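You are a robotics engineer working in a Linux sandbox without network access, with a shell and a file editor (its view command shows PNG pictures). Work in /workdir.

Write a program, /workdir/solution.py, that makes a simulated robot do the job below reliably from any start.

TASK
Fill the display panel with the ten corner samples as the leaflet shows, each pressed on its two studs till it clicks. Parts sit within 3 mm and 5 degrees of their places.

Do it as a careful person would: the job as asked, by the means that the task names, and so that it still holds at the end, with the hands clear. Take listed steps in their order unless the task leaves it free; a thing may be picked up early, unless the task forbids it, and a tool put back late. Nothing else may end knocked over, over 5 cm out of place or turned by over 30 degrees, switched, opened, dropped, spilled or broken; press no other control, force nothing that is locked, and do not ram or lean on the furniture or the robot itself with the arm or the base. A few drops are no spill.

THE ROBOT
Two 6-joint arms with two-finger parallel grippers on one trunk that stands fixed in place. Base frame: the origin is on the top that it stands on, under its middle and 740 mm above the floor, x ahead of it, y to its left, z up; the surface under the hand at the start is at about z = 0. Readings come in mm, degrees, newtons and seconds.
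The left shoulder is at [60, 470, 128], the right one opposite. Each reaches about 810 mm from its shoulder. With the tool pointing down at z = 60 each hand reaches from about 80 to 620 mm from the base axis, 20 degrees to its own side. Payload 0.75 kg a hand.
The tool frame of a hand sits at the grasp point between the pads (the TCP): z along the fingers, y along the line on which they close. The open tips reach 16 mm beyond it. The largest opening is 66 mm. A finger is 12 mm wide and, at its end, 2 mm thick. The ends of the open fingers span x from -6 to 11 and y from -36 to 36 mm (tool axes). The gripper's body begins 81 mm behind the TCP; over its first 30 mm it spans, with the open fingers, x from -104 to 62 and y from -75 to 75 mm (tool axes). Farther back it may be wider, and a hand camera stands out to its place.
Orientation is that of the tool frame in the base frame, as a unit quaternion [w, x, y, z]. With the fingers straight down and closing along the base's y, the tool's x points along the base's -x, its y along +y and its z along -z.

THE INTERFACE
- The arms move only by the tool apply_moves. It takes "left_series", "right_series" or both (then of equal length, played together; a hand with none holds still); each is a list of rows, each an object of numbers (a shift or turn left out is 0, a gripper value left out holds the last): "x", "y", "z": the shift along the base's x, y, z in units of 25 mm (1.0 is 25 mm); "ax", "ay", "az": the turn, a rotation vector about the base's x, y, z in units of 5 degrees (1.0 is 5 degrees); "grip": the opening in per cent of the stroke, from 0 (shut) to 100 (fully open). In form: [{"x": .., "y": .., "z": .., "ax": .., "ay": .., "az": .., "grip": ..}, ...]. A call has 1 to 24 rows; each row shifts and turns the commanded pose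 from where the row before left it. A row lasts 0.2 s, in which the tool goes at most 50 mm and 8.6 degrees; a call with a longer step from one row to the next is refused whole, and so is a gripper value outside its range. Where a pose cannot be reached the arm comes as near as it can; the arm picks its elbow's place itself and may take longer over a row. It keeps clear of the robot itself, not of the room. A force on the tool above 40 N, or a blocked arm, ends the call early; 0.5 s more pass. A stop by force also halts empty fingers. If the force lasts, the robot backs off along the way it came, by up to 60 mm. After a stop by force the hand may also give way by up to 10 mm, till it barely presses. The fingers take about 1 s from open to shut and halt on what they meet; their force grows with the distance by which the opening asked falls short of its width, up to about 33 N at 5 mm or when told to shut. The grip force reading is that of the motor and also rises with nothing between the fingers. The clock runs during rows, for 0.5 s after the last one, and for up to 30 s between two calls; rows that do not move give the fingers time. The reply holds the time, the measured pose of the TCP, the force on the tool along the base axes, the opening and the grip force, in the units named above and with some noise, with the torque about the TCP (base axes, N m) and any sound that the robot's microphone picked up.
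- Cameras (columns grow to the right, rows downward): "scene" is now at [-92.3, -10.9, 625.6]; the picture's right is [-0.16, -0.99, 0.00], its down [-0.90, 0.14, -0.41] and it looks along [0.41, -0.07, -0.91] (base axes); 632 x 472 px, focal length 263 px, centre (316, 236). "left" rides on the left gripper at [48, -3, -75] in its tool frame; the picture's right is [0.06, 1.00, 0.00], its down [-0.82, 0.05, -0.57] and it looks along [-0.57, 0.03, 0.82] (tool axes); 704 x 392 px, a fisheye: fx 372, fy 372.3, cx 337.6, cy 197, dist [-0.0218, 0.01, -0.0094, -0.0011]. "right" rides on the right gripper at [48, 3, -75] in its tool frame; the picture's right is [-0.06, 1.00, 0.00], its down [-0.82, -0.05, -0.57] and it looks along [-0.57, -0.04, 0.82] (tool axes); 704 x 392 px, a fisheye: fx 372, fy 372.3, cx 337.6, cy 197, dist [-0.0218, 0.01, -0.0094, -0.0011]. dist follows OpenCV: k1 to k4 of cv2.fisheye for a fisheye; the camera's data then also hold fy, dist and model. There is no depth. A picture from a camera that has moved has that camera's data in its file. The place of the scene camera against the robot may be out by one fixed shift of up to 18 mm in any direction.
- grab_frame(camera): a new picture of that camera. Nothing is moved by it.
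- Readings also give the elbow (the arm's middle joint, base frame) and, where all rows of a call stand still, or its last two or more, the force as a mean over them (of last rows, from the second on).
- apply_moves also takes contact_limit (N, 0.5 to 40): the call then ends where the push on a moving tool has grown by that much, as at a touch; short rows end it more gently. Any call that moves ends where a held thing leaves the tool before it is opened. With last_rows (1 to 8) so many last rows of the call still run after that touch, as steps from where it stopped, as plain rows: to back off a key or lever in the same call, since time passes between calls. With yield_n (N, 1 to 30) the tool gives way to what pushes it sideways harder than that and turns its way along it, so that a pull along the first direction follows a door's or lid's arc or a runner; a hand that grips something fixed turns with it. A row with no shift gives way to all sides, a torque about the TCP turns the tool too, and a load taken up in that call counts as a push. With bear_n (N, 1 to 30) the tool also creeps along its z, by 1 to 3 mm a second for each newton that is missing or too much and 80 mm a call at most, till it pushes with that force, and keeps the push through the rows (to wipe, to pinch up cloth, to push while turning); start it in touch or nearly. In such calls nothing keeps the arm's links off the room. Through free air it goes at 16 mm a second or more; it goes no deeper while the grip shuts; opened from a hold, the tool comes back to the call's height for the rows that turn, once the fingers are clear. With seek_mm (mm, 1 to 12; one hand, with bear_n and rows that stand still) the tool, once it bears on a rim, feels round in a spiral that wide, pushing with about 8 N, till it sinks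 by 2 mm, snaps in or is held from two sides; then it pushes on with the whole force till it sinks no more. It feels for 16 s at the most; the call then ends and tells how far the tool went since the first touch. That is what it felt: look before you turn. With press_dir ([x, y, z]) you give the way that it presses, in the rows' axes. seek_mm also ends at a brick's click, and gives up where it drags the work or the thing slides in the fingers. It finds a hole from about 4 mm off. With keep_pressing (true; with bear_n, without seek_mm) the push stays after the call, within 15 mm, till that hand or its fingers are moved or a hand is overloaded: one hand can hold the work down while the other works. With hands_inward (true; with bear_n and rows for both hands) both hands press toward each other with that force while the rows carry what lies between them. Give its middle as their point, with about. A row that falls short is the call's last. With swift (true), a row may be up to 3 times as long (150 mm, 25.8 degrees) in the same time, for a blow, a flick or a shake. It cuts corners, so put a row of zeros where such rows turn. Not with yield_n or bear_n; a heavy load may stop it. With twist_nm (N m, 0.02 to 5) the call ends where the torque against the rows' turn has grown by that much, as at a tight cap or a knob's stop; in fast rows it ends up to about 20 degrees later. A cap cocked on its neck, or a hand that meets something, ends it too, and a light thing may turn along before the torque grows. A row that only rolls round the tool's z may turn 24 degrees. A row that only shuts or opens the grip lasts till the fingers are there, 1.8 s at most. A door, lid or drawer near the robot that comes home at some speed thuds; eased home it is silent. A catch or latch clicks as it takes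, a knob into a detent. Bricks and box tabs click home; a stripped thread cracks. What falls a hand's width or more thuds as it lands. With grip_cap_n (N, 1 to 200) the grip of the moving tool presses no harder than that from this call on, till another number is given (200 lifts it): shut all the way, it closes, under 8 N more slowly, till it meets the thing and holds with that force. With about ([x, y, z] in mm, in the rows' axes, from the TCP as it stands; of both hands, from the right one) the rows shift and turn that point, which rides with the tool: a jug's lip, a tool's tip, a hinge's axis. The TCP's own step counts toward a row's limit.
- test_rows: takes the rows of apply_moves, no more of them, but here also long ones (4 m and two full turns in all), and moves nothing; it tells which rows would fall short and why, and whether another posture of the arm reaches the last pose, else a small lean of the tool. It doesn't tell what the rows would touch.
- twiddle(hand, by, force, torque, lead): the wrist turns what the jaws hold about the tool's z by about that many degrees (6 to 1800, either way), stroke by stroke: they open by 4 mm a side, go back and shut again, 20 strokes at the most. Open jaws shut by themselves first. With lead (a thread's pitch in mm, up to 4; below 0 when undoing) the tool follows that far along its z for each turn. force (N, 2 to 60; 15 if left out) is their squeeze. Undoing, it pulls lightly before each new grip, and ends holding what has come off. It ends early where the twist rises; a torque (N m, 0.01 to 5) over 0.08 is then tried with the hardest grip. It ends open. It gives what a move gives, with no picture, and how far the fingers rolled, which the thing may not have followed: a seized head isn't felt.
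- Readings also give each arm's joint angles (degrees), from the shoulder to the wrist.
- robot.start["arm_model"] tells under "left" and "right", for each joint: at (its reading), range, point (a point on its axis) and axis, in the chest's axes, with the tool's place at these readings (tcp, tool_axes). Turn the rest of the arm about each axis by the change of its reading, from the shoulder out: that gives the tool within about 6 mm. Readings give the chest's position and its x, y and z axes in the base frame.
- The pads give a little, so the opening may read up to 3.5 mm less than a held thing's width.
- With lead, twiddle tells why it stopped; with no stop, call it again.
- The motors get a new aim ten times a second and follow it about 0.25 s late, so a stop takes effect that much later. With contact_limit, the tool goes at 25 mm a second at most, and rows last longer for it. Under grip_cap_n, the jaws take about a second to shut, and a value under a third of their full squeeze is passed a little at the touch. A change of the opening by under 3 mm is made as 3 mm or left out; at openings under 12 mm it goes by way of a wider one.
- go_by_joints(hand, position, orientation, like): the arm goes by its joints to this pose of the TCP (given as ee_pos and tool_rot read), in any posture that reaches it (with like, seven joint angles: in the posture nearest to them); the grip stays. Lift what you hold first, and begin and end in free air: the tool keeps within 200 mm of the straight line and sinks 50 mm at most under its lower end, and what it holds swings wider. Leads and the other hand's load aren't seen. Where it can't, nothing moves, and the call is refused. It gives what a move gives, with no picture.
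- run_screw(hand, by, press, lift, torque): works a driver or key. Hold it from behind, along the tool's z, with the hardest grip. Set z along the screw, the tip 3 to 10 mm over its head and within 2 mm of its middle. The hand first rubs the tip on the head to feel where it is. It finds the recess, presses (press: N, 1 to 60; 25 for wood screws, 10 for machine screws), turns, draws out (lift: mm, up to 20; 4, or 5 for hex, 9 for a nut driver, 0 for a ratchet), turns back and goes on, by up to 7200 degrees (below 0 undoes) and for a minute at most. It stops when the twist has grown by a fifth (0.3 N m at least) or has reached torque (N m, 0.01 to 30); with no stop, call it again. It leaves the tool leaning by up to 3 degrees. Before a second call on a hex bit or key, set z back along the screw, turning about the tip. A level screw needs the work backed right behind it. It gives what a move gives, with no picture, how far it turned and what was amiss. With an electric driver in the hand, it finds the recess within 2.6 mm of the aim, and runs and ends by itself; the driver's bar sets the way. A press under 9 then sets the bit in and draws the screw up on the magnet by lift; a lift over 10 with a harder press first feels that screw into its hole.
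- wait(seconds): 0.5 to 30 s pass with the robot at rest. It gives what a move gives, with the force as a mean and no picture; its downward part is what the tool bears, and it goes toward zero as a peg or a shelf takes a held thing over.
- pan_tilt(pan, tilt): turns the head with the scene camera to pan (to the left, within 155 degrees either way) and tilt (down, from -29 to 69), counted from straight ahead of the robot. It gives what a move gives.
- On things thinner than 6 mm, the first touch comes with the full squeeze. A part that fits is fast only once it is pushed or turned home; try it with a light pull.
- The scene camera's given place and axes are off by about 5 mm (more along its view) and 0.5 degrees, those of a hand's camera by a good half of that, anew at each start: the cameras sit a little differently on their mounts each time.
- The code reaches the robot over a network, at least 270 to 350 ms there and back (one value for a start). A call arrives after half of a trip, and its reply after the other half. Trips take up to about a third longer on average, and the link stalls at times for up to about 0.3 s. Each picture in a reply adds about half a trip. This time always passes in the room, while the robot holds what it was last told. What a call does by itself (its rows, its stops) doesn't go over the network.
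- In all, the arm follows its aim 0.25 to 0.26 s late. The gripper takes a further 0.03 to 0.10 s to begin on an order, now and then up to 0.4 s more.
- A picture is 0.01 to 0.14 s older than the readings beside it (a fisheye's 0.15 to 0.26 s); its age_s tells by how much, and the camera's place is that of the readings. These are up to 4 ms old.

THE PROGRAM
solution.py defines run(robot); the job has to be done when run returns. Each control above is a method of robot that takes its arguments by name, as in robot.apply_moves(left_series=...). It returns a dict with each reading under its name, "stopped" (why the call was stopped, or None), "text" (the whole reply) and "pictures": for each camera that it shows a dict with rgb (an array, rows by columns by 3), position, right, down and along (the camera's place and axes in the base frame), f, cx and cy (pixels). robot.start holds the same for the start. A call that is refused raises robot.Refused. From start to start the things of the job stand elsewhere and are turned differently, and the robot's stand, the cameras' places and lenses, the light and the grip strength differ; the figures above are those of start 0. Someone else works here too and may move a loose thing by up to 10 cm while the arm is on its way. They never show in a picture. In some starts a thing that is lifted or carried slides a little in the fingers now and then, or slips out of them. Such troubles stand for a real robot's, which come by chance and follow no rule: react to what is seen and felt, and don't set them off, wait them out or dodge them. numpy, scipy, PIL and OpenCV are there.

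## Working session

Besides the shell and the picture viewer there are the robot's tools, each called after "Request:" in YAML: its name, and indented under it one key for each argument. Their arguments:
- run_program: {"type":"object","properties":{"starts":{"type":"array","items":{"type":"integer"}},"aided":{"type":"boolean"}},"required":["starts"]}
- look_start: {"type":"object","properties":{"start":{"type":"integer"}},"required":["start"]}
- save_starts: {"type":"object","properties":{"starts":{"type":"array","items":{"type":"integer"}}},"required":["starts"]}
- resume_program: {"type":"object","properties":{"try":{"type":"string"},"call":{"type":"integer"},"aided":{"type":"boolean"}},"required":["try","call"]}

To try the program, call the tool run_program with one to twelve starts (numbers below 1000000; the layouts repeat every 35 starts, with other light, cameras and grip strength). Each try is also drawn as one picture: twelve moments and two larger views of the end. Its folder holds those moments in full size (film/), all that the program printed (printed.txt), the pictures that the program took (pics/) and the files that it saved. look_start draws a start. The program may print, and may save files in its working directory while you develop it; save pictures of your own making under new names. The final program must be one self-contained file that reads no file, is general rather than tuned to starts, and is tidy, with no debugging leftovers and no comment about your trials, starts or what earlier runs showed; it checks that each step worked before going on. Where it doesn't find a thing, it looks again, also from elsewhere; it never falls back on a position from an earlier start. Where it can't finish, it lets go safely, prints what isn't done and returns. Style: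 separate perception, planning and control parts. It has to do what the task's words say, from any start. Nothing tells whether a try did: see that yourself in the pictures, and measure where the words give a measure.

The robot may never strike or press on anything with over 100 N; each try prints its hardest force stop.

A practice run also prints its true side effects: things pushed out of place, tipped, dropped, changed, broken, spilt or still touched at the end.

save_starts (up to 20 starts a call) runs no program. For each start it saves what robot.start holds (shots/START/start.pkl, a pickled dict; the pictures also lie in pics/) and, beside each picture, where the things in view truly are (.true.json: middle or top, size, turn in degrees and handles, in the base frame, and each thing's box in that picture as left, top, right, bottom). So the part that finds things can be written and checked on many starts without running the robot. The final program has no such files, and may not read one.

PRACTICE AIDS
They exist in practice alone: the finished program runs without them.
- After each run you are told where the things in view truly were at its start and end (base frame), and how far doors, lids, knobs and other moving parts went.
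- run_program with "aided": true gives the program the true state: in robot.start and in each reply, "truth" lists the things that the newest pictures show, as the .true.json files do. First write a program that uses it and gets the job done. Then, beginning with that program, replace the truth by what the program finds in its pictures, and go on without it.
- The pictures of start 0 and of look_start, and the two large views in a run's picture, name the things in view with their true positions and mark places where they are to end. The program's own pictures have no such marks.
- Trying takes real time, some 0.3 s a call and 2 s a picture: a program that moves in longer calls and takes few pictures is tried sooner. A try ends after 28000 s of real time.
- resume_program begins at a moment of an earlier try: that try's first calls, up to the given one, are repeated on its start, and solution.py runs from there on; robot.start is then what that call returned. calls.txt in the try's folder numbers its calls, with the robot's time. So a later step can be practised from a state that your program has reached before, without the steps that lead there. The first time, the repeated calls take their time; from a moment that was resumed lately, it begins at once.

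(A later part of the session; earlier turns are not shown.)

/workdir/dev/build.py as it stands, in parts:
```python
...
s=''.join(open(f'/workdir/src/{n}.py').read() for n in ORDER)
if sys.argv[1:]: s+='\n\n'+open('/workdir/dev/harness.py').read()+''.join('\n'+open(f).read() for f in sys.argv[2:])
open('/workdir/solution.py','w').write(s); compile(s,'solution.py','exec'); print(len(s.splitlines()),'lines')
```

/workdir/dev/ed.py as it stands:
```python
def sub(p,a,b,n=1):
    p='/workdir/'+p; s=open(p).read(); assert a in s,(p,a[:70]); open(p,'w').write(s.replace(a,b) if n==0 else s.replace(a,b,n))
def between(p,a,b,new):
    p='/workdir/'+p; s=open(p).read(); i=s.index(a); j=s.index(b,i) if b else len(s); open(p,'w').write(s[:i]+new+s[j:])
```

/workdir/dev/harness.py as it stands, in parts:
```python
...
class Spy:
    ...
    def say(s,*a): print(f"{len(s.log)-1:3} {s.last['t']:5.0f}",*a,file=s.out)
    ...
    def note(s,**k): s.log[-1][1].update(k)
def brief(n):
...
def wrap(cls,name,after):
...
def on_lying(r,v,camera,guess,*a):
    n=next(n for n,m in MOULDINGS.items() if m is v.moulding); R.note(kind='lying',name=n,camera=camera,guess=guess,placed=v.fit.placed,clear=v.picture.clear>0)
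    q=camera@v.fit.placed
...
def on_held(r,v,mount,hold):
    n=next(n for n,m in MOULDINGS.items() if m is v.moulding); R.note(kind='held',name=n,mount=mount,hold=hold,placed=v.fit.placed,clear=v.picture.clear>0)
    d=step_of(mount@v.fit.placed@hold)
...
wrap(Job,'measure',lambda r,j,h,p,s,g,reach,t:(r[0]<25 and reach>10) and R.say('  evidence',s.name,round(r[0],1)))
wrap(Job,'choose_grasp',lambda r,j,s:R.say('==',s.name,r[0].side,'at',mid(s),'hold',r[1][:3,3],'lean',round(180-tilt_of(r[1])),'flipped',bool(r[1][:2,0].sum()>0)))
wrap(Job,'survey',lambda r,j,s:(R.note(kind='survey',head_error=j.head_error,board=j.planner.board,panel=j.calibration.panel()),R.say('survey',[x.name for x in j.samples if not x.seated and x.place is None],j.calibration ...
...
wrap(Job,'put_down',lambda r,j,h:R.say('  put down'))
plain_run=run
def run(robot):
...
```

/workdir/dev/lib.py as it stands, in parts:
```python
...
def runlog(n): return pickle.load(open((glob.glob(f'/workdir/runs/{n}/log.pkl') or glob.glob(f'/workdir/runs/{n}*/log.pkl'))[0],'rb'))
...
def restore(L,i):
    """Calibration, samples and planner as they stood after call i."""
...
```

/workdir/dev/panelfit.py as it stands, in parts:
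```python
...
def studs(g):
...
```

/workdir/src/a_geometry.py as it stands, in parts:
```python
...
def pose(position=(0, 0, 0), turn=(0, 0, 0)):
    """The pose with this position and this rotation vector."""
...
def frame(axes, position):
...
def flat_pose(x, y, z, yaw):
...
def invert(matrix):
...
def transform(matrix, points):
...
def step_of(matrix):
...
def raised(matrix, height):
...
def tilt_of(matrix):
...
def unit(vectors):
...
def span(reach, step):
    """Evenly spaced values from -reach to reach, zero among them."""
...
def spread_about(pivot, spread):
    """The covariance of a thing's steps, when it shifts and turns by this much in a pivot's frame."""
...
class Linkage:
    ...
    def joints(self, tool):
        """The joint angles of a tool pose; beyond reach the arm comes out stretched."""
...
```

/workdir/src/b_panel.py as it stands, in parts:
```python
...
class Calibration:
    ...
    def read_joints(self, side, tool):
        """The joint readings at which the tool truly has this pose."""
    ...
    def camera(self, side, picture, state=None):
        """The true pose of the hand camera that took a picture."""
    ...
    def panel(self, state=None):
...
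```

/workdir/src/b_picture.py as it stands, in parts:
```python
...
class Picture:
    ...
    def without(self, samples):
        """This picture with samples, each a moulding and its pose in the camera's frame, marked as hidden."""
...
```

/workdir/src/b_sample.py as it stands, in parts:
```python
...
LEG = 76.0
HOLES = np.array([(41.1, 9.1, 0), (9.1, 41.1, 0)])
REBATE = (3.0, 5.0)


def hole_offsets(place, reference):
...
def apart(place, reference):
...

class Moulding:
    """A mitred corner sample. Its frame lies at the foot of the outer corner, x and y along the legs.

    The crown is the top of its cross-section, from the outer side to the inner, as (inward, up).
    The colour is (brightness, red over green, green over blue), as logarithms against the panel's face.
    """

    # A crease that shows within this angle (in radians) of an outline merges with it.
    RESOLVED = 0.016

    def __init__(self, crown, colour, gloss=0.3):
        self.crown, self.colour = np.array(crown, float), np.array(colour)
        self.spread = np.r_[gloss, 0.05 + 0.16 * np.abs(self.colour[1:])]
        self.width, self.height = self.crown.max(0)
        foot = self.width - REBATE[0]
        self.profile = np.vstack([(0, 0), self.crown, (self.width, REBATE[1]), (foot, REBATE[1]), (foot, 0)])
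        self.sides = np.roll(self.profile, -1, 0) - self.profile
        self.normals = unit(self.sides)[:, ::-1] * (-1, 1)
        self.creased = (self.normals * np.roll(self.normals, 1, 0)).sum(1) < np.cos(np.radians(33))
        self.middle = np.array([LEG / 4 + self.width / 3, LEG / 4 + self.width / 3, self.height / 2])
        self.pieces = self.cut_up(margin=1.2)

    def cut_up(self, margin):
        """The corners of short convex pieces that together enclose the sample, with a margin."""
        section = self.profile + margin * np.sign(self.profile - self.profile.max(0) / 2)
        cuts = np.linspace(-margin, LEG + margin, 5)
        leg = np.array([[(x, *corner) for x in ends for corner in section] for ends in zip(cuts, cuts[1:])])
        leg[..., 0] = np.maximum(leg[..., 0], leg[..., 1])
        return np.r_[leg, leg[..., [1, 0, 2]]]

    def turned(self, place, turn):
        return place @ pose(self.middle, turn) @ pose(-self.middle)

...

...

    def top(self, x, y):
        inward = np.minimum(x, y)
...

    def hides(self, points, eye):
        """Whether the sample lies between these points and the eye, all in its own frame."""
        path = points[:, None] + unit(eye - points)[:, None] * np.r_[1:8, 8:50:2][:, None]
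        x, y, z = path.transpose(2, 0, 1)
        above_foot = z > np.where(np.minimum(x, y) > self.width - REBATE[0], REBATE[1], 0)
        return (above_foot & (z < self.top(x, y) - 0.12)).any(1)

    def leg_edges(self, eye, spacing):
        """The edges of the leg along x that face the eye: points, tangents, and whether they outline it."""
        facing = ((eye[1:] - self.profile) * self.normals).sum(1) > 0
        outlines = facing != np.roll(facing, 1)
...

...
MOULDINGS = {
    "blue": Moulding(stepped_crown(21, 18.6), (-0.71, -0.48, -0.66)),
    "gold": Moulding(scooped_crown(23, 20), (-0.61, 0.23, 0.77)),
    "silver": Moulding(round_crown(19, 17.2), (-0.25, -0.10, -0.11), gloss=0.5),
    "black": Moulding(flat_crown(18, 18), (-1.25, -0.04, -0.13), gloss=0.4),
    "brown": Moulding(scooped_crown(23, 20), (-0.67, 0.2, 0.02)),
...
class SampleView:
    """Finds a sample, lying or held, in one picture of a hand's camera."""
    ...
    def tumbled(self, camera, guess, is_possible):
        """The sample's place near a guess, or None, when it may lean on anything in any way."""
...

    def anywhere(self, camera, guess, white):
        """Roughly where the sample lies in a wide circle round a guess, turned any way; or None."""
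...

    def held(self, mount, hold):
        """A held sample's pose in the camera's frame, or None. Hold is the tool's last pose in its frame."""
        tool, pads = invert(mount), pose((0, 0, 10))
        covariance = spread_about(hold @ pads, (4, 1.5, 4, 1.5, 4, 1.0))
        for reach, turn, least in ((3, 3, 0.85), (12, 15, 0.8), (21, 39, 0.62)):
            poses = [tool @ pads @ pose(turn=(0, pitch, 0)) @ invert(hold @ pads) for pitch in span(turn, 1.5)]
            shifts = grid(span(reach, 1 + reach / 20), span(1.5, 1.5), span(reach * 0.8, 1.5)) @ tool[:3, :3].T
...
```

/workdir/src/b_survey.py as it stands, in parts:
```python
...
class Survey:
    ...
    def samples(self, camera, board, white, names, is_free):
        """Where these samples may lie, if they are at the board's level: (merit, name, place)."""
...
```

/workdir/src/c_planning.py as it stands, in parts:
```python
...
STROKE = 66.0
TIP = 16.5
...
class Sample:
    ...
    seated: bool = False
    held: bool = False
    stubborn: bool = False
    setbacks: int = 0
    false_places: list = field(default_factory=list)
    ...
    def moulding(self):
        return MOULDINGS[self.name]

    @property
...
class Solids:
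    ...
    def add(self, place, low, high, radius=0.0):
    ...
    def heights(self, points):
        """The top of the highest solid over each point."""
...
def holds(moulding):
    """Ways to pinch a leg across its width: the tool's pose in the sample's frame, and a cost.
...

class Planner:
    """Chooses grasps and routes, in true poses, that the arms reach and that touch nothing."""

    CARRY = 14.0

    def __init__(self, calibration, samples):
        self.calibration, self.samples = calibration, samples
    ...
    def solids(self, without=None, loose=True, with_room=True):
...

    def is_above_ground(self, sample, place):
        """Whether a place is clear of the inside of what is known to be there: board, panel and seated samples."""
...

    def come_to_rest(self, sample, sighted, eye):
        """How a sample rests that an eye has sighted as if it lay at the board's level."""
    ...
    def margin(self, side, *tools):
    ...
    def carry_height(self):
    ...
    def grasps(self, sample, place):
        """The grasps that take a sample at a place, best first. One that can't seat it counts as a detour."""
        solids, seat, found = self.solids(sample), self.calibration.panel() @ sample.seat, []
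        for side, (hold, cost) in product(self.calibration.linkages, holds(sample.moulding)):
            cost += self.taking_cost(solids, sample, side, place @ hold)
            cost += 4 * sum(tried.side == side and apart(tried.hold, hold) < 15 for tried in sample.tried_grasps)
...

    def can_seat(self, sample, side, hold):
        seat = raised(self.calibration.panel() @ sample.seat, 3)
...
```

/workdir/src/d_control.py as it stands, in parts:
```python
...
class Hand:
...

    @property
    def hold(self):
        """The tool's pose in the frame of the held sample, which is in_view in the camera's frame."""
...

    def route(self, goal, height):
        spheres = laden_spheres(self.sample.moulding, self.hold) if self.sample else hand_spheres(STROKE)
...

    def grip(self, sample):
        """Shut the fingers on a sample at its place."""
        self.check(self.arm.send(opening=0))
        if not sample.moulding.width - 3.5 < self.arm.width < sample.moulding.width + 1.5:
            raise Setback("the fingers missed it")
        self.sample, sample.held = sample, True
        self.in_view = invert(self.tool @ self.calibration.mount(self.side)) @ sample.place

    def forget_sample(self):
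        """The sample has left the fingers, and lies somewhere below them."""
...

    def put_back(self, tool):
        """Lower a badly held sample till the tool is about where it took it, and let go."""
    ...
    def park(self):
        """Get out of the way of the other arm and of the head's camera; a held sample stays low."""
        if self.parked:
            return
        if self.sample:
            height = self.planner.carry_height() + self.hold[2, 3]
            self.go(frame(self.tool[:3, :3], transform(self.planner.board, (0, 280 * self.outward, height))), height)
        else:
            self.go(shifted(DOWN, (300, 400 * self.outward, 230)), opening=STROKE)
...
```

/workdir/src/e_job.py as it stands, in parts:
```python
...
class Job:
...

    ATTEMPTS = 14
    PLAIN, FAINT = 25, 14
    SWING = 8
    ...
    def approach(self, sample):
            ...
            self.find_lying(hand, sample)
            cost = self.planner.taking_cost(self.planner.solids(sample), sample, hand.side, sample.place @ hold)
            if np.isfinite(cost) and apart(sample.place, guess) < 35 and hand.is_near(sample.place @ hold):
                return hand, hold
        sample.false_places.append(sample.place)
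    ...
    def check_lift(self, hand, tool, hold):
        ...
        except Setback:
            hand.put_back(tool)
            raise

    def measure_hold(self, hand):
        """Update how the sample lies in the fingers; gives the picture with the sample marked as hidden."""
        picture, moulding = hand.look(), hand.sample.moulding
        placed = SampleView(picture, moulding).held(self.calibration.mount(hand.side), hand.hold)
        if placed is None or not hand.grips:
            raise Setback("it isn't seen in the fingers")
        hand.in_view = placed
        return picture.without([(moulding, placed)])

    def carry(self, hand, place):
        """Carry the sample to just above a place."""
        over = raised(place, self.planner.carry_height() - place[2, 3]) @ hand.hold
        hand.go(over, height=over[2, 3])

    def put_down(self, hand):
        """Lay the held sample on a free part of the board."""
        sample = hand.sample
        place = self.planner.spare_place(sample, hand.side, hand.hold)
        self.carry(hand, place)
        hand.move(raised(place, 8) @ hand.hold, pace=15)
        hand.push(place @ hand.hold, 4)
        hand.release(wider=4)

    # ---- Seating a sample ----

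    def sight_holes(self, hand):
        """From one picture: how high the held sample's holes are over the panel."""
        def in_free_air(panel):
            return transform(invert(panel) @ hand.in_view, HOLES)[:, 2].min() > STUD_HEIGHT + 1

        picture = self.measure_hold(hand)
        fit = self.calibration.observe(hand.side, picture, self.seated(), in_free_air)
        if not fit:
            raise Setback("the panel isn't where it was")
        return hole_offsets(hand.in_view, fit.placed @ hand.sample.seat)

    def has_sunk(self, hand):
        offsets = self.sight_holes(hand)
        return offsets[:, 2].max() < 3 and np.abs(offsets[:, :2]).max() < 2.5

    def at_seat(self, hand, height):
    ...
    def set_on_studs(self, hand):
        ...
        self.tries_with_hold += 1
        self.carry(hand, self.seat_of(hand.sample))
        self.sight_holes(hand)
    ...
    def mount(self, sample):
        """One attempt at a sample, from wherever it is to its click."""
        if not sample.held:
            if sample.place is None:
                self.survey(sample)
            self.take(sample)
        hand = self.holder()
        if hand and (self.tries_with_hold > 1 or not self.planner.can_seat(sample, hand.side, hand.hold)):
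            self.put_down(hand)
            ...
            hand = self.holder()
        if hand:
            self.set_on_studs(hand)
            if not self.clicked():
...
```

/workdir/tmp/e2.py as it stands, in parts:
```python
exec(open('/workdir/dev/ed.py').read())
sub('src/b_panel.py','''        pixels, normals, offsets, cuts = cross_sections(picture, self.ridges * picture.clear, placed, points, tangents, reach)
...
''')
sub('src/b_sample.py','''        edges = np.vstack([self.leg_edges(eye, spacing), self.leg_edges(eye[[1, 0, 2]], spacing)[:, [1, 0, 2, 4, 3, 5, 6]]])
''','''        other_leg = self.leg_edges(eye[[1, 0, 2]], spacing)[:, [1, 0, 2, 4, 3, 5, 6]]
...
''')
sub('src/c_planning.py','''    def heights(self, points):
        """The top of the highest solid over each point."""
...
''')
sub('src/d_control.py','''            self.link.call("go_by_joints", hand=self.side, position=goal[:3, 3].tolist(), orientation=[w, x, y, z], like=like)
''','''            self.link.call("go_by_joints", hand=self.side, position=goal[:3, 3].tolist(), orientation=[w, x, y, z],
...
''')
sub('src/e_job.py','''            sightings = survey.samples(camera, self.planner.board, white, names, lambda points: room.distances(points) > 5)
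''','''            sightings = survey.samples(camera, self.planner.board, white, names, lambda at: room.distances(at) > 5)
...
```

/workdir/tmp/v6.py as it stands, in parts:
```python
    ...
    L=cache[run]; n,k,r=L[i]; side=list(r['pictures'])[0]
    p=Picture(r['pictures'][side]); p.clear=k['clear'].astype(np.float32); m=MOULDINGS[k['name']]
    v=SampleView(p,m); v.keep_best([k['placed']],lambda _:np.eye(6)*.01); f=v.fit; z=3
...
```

```bash
cd /workdir; cat > tmp/e3.py <<'E'
exec(open('/workdir/dev/ed.py').read())
# --- moulding with a reverse side
between('src/b_sample.py','class Moulding:','    def cut_up','''class Moulding:
    """A mitred corner sample. Its frame lies at the foot of the outer corner, x and y along the legs.

    The crown is the top of its cross-section, from the outer side to the inner, as (inward, up).
    The colour is (brightness, red over green, green over blue), as logarithms against the panel's face.
    Its reverse is the same sample upside down; flip leads from the frame of either to that of the other.
    """

    # A crease that shows within this angle (in radians) of an outline merges with it.
    RESOLVED = 0.016

    def __init__(self, crown, colour, gloss=0.3, reverse=None):
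        self.crown, self.colour = np.array(crown, float), np.array(colour)
        self.spread = np.r_[gloss, 0.05 + 0.16 * np.abs(self.colour[1:])]
        self.width, self.height = self.crown.max(0)
        step = self.width - REBATE[0]
        rebated = np.array([(0, 0), (step, 0), (step, REBATE[1]), (self.width, REBATE[1])])
        self.foot = self.mirrored(reverse.crown) if reverse else rebated
        self.profile = np.vstack([self.foot[0], self.crown, self.foot[:0:-1]])
        self.sides = np.roll(self.profile, -1, 0) - self.profile
        self.normals = unit(self.sides)[:, ::-1] * (-1, 1)
        self.creased = (self.normals * np.roll(self.normals, 1, 0)).sum(1) < np.cos(np.radians(33))
        self.middle = np.array([LEG / 4 + self.width / 3, LEG / 4 + self.width / 3, self.height / 2])
        self.pieces = self.cut_up(margin=1.2)
        self.flip = pose((0, 0, self.height), 180 * unit(np.array([1, 1, 0])))
        self.reverse = reverse or Moulding(self.mirrored(self.foot), colour, gloss, self)

    def mirrored(self, line):
        return line * (1, -1) + (0, self.height)

''')
between('src/b_sample.py','    def top(self, x, y):','    def leg_edges','''    def hides(self, points, eye):
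        """Whether the sample lies between these points and the eye, all in its own frame."""
        path = points[:, None] + unit(eye - points)[:, None] * np.r_[1:8, 8:50:2][:, None]
        x, y, z = path.transpose(2, 0, 1)
        inward = np.minimum(x, y)
        inside = (inward >= 0) & (inward <= self.width) & (np.maximum(x, y) <= LEG)
        low, high = np.interp(inward, *self.foot.T), np.interp(inward, *self.crown.T)
        return (inside & (z > low + 0.12) & (z < high - 0.12)).any(1)

''')
# --- planning
sub('src/c_planning.py','''    held: bool = False
''','''    held: bool = False
    upside_down: bool = False
''')
sub('src/c_planning.py','''        return MOULDINGS[self.name]
''','''        return MOULDINGS[self.name].reverse if self.upside_down else MOULDINGS[self.name]
''')
between('src/c_planning.py','    def is_above_ground','    def come_to_rest','''    def depths(self, sample, place):
        """How deep a sample's underside would be in what is known to be there: board, panel and seated samples."""
        sole = transform(place, sample.moulding.sole())
        return self.solids(loose=False, with_room=False).heights(sole) - sole[:, 2]

    def is_above_ground(self, sample, place):
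        return np.percentile(self.depths(sample, place), 90) < 9

    def on_ground(self, sample, place):
        """A place that is measured as sunk in the ground is so by the arm's error; planning lifts it out."""
        return raised(place, max(0, np.median(self.depths(sample, place))))

''')
sub('src/c_planning.py','''        solids, seat, found = self.solids(sample), self.calibration.panel() @ sample.seat, []
        for side, (hold''','''        solids, seat, found = self.solids(sample), self.calibration.panel() @ sample.seat, []
        place = self.on_ground(sample, place)
        for side, (hold''')
sub('src/c_planning.py','''    def can_seat(self''','''    def can_take(self, sample, side, hold):
        tool = self.on_ground(sample, sample.place) @ hold
        return np.isfinite(self.taking_cost(self.solids(sample), sample, side, tool))

    def can_seat(self''')
sub('src/e_job.py','''            cost = self.planner.taking_cost(self.planner.solids(sample), sample, hand.side, sample.place @ hold)
            if np.isfinite(cost) and apart(sample.place, guess) < 35 and hand.is_near(sample.place @ hold):
''','''            as_expected = apart(sample.place, guess) < 35 and hand.is_near(sample.place @ hold)
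            if as_expected and self.planner.can_take(sample, hand.side, hold):
''')
E
python tmp/e3.py; cat > tmp/q7.py <<'E'
exec(open('/workdir/dev/lib.py').read())
np.set_printoptions(precision=1,suppress=True,linewidth=220)
L=runlog('032_start1021'); c,S,P=restore(L,150)
k=c.linkages['left']; print(k.limits.T,k.hand,k.upper,k.fore,k.crank)
for x in (280,340,400):
  for z in (170,220):
    for yaw in (-30,0,30):
        t=pose((x,20,z))@pose(turn=(0,0,yaw))@pose(turn=(90,0,0)); j=k.joints(t); print(x,z,yaw,j,round(k.margin(np.r_[j[:5],0])))
E
OMP_NUM_THREADS=1 timeout 500 python tmp/q7.py
```

```text
[[-175. -104.    2. -175. -105. -175.]
 [ 175.   70.  178.  175.  126.  175.]] 199.7314947623434 305.87487637921487 300.04018064252654 11.221518574652405
280 170 -30 [ -40.9   28.3  102.1  -97.1   81.7 -139.1] 42
280 170 0 [ -48.7   16.1  123.9 -131.1   61.2 -119. ] 44
280 170 30 [-66.5  12.  130.8 171.8  53.2 -85.1] 3
280 220 -30 [ -40.9   22.7  100.   -95.9   80.9 -146.8] 45
280 220 0 [ -48.7    8.9  121.7 -126.5   55.3 -127.6] 48
280 220 30 [-66.5   4.1 128.5 170.4  43.  -82.9] 5
340 170 -30 [ -36.1   35.3   88.9  -93.4   85.  -145.6] 35
340 170 0 [ -41.8   21.7  114.1 -122.6   62.3 -126. ] 48
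340 170 30 [ -57.    15.7  124.6 -176.    50.4  -92.5] -1
340 220 -30 [ -36.1   30.4   86.8  -92.8   84.6 -152.7] 40
340 220 0 [ -41.8   15.3  112.  -118.4   58.  -134.4] 55
340 220 30 [ -57.     8.5  122.3 -175.4   40.9  -93.5] 0
400 170 -30 [ -32.2   43.9   72.5  -91.    88.  -153.6] 26
400 170 0 [ -36.3   28.1  102.4 -115.5   63.2 -133.3] 42
400 170 30 [ -49.1   20.5  116.2 -165.1   47.7 -100.1] 10
400 220 -30 [ -32.2   39.7   70.   -90.7   87.9 -160.3] 30
400 220 0 [ -36.3   22.5  100.3 -111.7   60.1 -141.3] 47
400 220 30 [ -49.1   14.   114.1 -162.6   39.4 -103.6] 12
```

```bash
cd /workdir; cat > tmp/e4.py <<'E'
exec(open('/workdir/dev/ed.py').read())
sub('src/b_sample.py','''REBATE = (3.0, 5.0)
''','''REBATE = (3.0, 5.0)
PADS = pose((0, 0, 10))
''')
sub('src/b_sample.py','''class Moulding:''','''def swung(hold, angle):
    """A hold, the tool's pose in a sample's frame, after the sample has swung about the line between the pads."""
    return hold @ PADS @ pose(turn=(0, angle, 0)) @ invert(PADS)


class Moulding:''')
sub('src/b_sample.py','''        """A held sample's pose in the camera's frame, or None. Hold is the tool's last pose in its frame."""
        tool, pads = invert(mount), pose((0, 0, 10))
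        covariance = spread_about(hold @ pads, (4, 1.5, 4, 1.5, 4, 1.0))
''','''        """A held sample's pose in the camera's frame, or None; it is looked for round its last hold."""
        tool, covariance = invert(mount), spread_about(hold @ PADS, (4, 1.5, 4, 1.5, 4, 1.0))
''')
sub('src/b_sample.py','''[tool @ pads @ pose(turn=(0, pitch, 0)) @ invert(hold @ pads) for pitch in span(turn, 1.5)]''','''[tool @ invert(swung(hold, pitch)) for pitch in span(turn, 1.5)]''')
sub('src/b_sample.py','''    def anywhere(self''','''    def offered(self, camera, guess):
        """The sample's place near a guess, or None, when the other hand holds it up."""
        place = self.tumbled(invert(guess) @ camera, np.eye(4), lambda _: True)
        return None if place is None else guess @ place

    def anywhere(self''')
# planning
sub('src/c_planning.py','''class Planner:''','''def hanging(moulding, hold, tool):
    """The hold with which a sample hangs from the pads by its own weight."""
    middle, down = transform(invert(hold @ PADS), moulding.middle), -tool[2, :3]
    return swung(hold, np.degrees(np.arctan2(middle[0], middle[2]) - np.arctan2(down[0], down[2])))


def laying_hold(hold):
    """The nearest hold with which the hand stays off the board when the sample lies on it."""
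    lean = np.degrees(np.arctan2(hold[2, 0], -hold[2, 2]))
    return swung(hold, np.clip(lean, -48, 35) - lean)


class Planner:''')
sub('src/c_planning.py','''    CARRY = 14.0
''','''    CARRY = 14.0
    MEETING = (330, 0, 190)
''')
sub('src/c_planning.py','''    def route(self''','''    def meeting(self, sample, giver, given, taker):
        """How to pass a sample over: the place of its reverse between the hands, and the taker's hold on that.

        The sample stands on edge and faces the taker, who grips the leg that the giver leaves free.
        """
        reverse, solids = sample.moulding.reverse, self.solids(sample)
        given, seat = reverse.flip @ given, self.calibration.panel() @ sample.seat
        facing = pose(turn=(-90 * np.sign(self.calibration.linkages[taker].shoulder[1]), 0, 0))
        free = [(cost + min(self.leaving_cost(solids, sample, taker, seat @ hold), 5), hold)
                for hold, cost in holds(reverse) if abs(hold[:3, 1] @ given[:3, 1]) < 0.5]
        found = []
        for yaw, roll in product(span(15, 15), span(180, 20)):
            place = flat_pose(*self.MEETING, yaw) @ facing @ flat_pose(0, 0, 0, roll) @ pose(-reverse.middle)
            giving = self.stand_cost(solids, giver, place @ given, STROKE, drawn_back(place @ given, 70))
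            for cost, hold in sorted(free, key=itemgetter(0))[:4]:
                cost += self.stand_cost(solids, taker, place @ hold, STROKE, drawn_back(place @ hold, 70))
                found.append((giving + cost + abs(yaw) / 15 - 2 * place[2, :2].sum(), place, hold))
        return min(found, key=itemgetter(0))[1:]

    def route(self''')
sub('src/c_planning.py','''def hanging(''','''def drawn_back(tool, distance):
    return tool @ pose((0, 0, -distance))


def hanging(''')
# control
sub('src/d_control.py','''    @property
    def grips(self):''','''    @hold.setter
    def hold(self, hold):
        self.in_view = invert(hold @ self.calibration.mount(self.side))

    @property
    def grips(self):''')
between('src/d_control.py','    def grip(self, sample):','    def forget_sample','''    def grip(self, sample):
        """Shut the fingers on a sample at its place."""
        self.check(self.arm.send(opening=0))
        if not sample.moulding.width - 3.5 < self.arm.width < sample.moulding.width + 1.5:
            raise Setback("the fingers missed it")
        self.sample, self.hold, sample.held = sample, invert(sample.place) @ self.tool, True

''')
between('src/d_control.py','    def put_back(self, tool):','        if self.parked:','''    def lay_down(self, goal):
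        """Lower the held sample till it lies, with the tool at about this pose, and let go."""
        if self.grips:
            with suppress(Setback):
                self.move(raised(goal, 8), pace=15)
                self.push(goal, 4)
        self.release(wider=4)

    def back_off(self):
        """Open a little and draw back along the fingers."""
        self.parked = False
        self.arm.send(opening=self.arm.width + 14)
        self.arm.travel([drawn_back(self.arm.read, 70)], pace=20)

    def park(self):
        """Get out of the way of the other arm and of the head's camera; a held sample stays low."""
''')
sub('src/d_control.py','''            height = self.planner.carry_height() + self.hold[2, 3]
            self.go(frame(self.tool[:3, :3], transform(self.planner.board, (0, 280 * self.outward, height))), height)
''','''            lowest = transform(self.tool @ invert(self.hold), self.sample.moulding.sole())[:, 2].min()
            height = max(self.planner.carry_height() + self.tool[2, 3] - lowest, 190 * np.hypot(*self.tool[:2, 2]))
            self.go(frame(self.tool[:3, :3], transform(self.planner.board, (0, 280 * self.outward, height))), height)
''')
# job
sub('src/e_job.py','hand.put_back(tool)','hand.lay_down(tool)')
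between('src/e_job.py','    def measure_hold','    # ---- Seating','''    def measure_hold(self, hand):
        """Update how the sample lies in the fingers; gives the picture with the sample marked as hidden.

        One that is gripped but out of sight has swung, and is taken to hang from the pads.
        """
        picture, moulding = hand.look(), hand.sample.moulding
        placed = SampleView(picture, moulding).held(self.calibration.mount(hand.side), hand.hold)
        if placed is None or not hand.grips:
            hand.hold, self.tries_with_hold = hanging(moulding, hand.hold, hand.tool), self.TRIES_WITH_HOLD
            raise Setback("it isn't seen in the fingers")
        hand.in_view = placed
        return picture.without([(moulding, placed)])

    def carry(self, hand, place, hold):
        """Carry the sample to just above a place."""
        over = raised(place, self.planner.carry_height() - place[2, 3]) @ hold
        hand.go(over, height=over[2, 3])

    def put_down(self, hand):
        """Lay the held sample on a free part of the board, which turns it level if it hangs."""
        hold = laying_hold(hand.hold)
        place = self.planner.spare_place(hand.sample, hand.side, hold)
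        self.carry(hand, place, hold)
        hand.hold = hold
        hand.lay_down(place @ hold)

    def turn_over(self, giver):
        """Pass the sample to the other hand, which takes it from the other side."""
        self.tries_with_hold += 1
        taker, = (hand for hand in self.hands.values() if hand is not giver)
        sample, reverse = giver.sample, giver.sample.moulding.reverse
        place, hold = self.planner.meeting(sample, giver.side, giver.hold, taker.side)
        giver.go(place @ reverse.flip @ giver.hold, height=Planner.MEETING[2])
        self.measure_hold(giver)
        place = giver.tool @ invert(giver.hold) @ reverse.flip
        try:
            taker.go(drawn_back(place @ hold, 60) @ pose((15, 0, 0)), height=Planner.MEETING[2], opening=STROKE)
            place = self.measure_offered(taker, reverse, place)
            taker.move(drawn_back(place @ hold, 25), opening=sample.taking_opening)
            taker.settle(drawn_back(place @ hold, 25), 2.5, 2.5, 2)
            sample.place = self.measure_offered(taker, reverse, place)
            taker.reach_down(sample.place @ hold)
            taker.grip(sample)
            giver.sample, sample.upside_down, self.tries_with_hold = None, not sample.upside_down, 0
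        finally:
            empty = taker if giver.sample else giver
            empty.back_off()
            empty.park()
        self.measure_hold(taker)

    def measure_offered(self, hand, moulding, guess):
        picture = hand.look()
        place = SampleView(picture, moulding).offered(self.calibration.camera(hand.side, picture), guess)
        if place is None:
            raise Setback("it isn't seen in the other hand")
        return place

    def get_hold(self, sample):
        """The hand that has come to hold the sample so that it can seat it; None if it sits on its studs."""
        if not sample.held:
            if sample.place is None:
                self.survey(sample)
            self.take(sample)
        for _ in range(5):
            hand, sound = self.holder(), self.tries_with_hold < self.TRIES_WITH_HOLD
            if hand and sound and sample.upside_down:
                self.turn_over(hand)
            elif hand and not (sound and self.planner.can_seat(sample, hand.side, hand.hold)):
                self.put_down(hand)
                self.take(sample)
            else:
                return hand
        raise Setback("no hold suits its seat")

''')
sub('src/e_job.py','self.carry(hand, self.seat_of(hand.sample))','self.carry(hand, self.seat_of(hand.sample), hand.hold)')
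between('src/e_job.py','''        if not sample.held:
            if sample.place is None:
                self.survey(sample)
            self.take(sample)
        hand = self.holder()
''','''        if hand:
            self.set_on_studs''','''        hand = self.get_hold(sample)
''')
sub('src/e_job.py','''    ATTEMPTS = 14
''','''    ATTEMPTS, TRIES_WITH_HOLD = 14, 2
''')
# harness
sub('dev/harness.py','if m is v.moulding','if v.moulding in (m,m.reverse)',0)
sub('dev/harness.py',"R.note(kind='lying',name=n,","R.note(kind='lying',name=n,reverse=v.moulding is not MOULDINGS[n],",0)
sub('dev/harness.py',"R.note(kind='held',name=n,","R.note(kind='held',name=n,reverse=v.moulding is not MOULDINGS[n],",0)
sub('dev/harness.py',"plain_run=run","""wrap(Job,'turn_over',lambda r,j,h:R.say('  turned over',j.holder().sample.name,brief(j.holder().sample.name),'gap',transform(j.holder().hold,(0,0,TIP)),'w',j.holder().arm.width))
wrap(SampleView,'offered',lambda r,v,c,g:(R.note(kind='offered',camera=c,guess=g),R.say('  offered',r is not None and step_of(pose(-v.moulding.middle)@invert(g)@r@pose(v.moulding.middle)))))
wrap(Planner,'meeting',lambda r,p,s,a,g,b:R.say('  meeting',a,p.calibration.read_joints(a,r[0]@s.moulding.flip@g),b,p.calibration.read_joints(b,r[0]@r[1]),r[1][:3,3],round(180-tilt_of(r[1]))))
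plain_run=run""")
sub('dev/harness.py',"'flipped',bool(r[1][:2,0].sum()>0))","'flipped',bool(r[1][:2,0].sum()>0),'UPSIDE'*s.upside_down)")
sub('tmp/v6.py',"m=MOULDINGS[k['name']]","m=MOULDINGS[k['name']]; m=m.reverse if k.get('reverse') else m")
E
python tmp/e4.py; cat > dev/flip.py <<'E'
# practice only: turns samples upside down and lays them on the board; the program is told so (or not)
_flipped=set(); _get=Job.get_hold
def get_flip(j,s):
    if s.name in _flipped or s.name not in FLIP_NAMES: return _get(j,s)
    if not s.held:
        if s.place is None: j.survey(s)
        j.take(s)
    if not s.upside_down: j.turn_over(j.holder())
    j.put_down(j.holder()); _flipped.add(s.name); R.say('  FLIPPED',s.name,brief(s.name))
    if FLIP_FORGET: s.upside_down=False
    raise Setback('staged')
Job.get_hold=get_flip
FLIP_NAMES,FLIP_FORGET=list(MOULDINGS),False
E
python dev/build.py dev dev/flip.py; cat > tmp/q8.py <<'E'
exec(open('/workdir/dev/lib.py').read())
np.set_printoptions(precision=1,suppress=True,linewidth=220)
L=runlog('032_start1021'); c,S,P=restore(L,150)
s=S['brown']; m=s.moulding
for k,(h,_) in enumerate(holds(m)):
    if k%5: continue
    for a,b in(('left','right'),('right','left')):
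        t=time.time(); pl,hold=P.meeting(s,a,h,b); print(k,a,c.read_joints(a,pl@m.flip@h),c.read_joints(b,pl@hold),hold[:3,3],round(180-tilt_of(hold)),pl[2,:2],round(time.time()-t,1))
    hh=hanging(m,h,h); print('  hang',round(180-tilt_of(h)),round(180-tilt_of(hh)),round(180-tilt_of(laying_hold(hh))),transform(h@invert(hh),m.middle),transform(h,(0,0,10)),laying_hold(hh)[:3,2])
E
OMP_NUM_THREADS=1 timeout 500 python tmp/q8.py
```

```text
2289 lines
0 left [ -44.6   17.3  117.  -128.4   58.6 -151.8] [  42.    20.5  110.3  120.2   58.4 -111.8] [38.  11.5 21.5] 0 [0.9 0.5] 0.9
0 right [  42.    21.   110.4  120.5   58.7 -102.3] [ -48.5   10.9  120.  -133.9   44.8 -160.7] [40.9 11.5 22.3] 10 [0.6 0.8] 0.8
  hang 0 82 35 [38.  26.7  0.1] [38.  11.5 11.5] [-0.6  0.  -0.8]
5 left [ -53.     7.4  123.2 -145.4   38.7 -143.2] [  42.    20.5  110.3  120.2   58.4 -111.8] [38.  11.5 21.5] 0 [0.9 0.5] 0.8
5 right [ 38.6  21.1  97.7  93.3  58.2 -78.3] [ -48.5   10.9  120.  -133.9   44.8 -160.7] [40.9 11.5 22.3] 10 [0.6 0.8] 0.9
  hang 15 99 35 [ 53.7  26.7 -14.3] [53.7 11.5 12.8] [-0.6  0.  -0.8]
10 left [ -55.8    2.8  117.3 -126.9   15.1   -2.8] [ 42.1  21.3 110.6 120.8  58.9 -92.9] [38.  11.5 21.5] 0 [0.6 0.8] 0.8
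10 right [ 38.4  23.7  87.7  75.7  63.9 116.4] [ -48.5   10.9  120.  -133.9   44.8 -160.7] [40.9 11.5 22.3] 10 [0.6 0.8] 0.9
  hang 28 107 48 [45.1 26.7 -5.2] [45.1 11.5 13.6] [-0.7  0.  -0.7]
15 left [ -38.4   21.2  103.8 -106.5   59.6   80.2] [ 46.3  16.4 117.2 125.5  57.3  -6.6] [11.5 42.  21.5] 0 [0.6 0.8] 1.3
15 right [ 49.7  11.8 119.9 131.2  44.5 161.3] [ -40.8   20.2  110.4 -123.    58.9  102.9] [11.5 38.  21.5] 0 [0.6 0.8] 1.3
  hang 10 89 35 [26.7 39.1 -0.3] [11.5 39.1 12.4] [-0.  -0.6 -0.8]
20 left [ -44.9   21.4  116.8 -143.7   63.4  108. ] [ 46.3  16.4 117.2 125.5  57.3  -6.6] [11.5 42.  21.5] 0 [0.6 0.8] 0.9
20 right [ 42.7  25.2 111.2 120.2  72.6 163.7] [ -40.8   20.2  110.4 -123.    58.9  102.9] [11.5 38.  21.5] 0 [0.6 0.8] 1.2
  hang 12 63 35 [26.7 36.6  2.3] [11.5 36.6 12.6] [-0.  -0.6 -0.8]
25 left [ -39.5   20.7  107.6 -120.7   58.6  -90.1] [ 46.3  16.4 117.2 125.5  57.3  -6.6] [11.5 42.  21.5] 0 [0.6 0.8] 1.1
25 right [ 47.6  14.7 118.7 126.6  56.4 -16.9] [ -40.8   20.2  110.4 -123.    58.9  102.9] [11.5 38.  21.5] 0 [0.6 0.8] 1.4
  hang 0 87 48 [ 26.7  56.  -17.9] [11.5 56.  11.5] [-0.  -0.7 -0.7]
```

```bash
cd /workdir && ls . src dev tmp keep && wc -l src/*.py dev/*.py solution.py
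```

```text
.:
dev
keep
pics
runs
shots
solution.py
src
start0
tmp

dev:
__pycache__
build.py
drop.py
ed.py
flip.py
geo.py
harness.py
kfit.py
kin.py
lib.py
panelfit.py
sag.py
short.py
x1.py
xlib.py

keep:
src_022
src_027
src_028
src_030
src_031

src:
a_geometry.py
b_panel.py
b_picture.py
b_sample.py
b_survey.py
c_planning.py
d_control.py
e_job.py

tmp:
a.png
an.sh
b0.png
b_black.png
b_blue.png
b_brown.png
b_gold.png
b_green.png
b_orange.png
b_pink.png
b_red.png
b_silver.png
b_white.png
cams.pkl
cams0.pkl
cams1.pkl
d017.pkl
e1.py
e2.py
e3.py
e4.py
e5.py
e6.py
e7.py
fing.py
fing2.py
first.pkl
h1.py
held_stats.pkl
lag.pkl
leaf.py
leg.py
leg_022_start15.pkl
leg_022_start22.pkl
m0.png
m1.png
m2.png
mkfirst.py
mkly.py
mksv.py
mont.py
mv.py
o1.txt
o2.txt
p0.py
p1.py
pf.pkl
pr.py
pst.py
q.py
q2.py
q3.py
q4.py
q5.py
q6.py
q7.py
q8.py
r0.pkl
r1.pkl
reg.py
rel.py
rp.py
sight0.pkl
sight1.pkl
sk.py
sl.py
sup.pkl
sup.py
sup0.pkl
sup1.pkl
sup_a.pkl
sup_b.pkl
sv.pkl
sv2.txt
t_any.py
t_as.py
t_b2.py
t_bundle.py
t_cal.py
t_cal0.py
t_fing.py
t_first.py
t_gr.py
t_id.py
t_kin.py
t_leaf.py
t_leaf2.py
t_ly.py
t_pan.py
t_pan2.py
t_plan.py
t_rim.py
t_s1.py
t_s2.py
t_s3.py
t_sag.py
t_sc1.py
t_sc2.py
t_sc3.py
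t_sc4.py
t_sup.py
t_sup2.py
t_sv.py
t_sv2.py
t_tum.py
t_v.py
t_w.py
t_wrap.py
tf0.txt
tf1.txt
trace.py
tum.pkl
unused.py
v1.py
v2.py
v3.py
v4.py
v5.py
v6.py
v7.py
v8.py
v9.py
   169 src/a_geometry.py
   259 src/b_panel.py
   238 src/b_picture.py
   262 src/b_sample.py
    91 src/b_survey.py
   399 src/c_planning.py
   335 src/d_control.py
   440 src/e_job.py
     6 dev/build.py
    22 dev/drop.py
     4 dev/ed.py
    13 dev/flip.py
    47 dev/geo.py
    80 dev/harness.py
    23 dev/kfit.py
    22 dev/kin.py
    71 dev/lib.py
    87 dev/panelfit.py
    25 dev/sag.py
    10 dev/short.py
    12 dev/x1.py
    65 dev/xlib.py
  2289 solution.py
  4969 total
```

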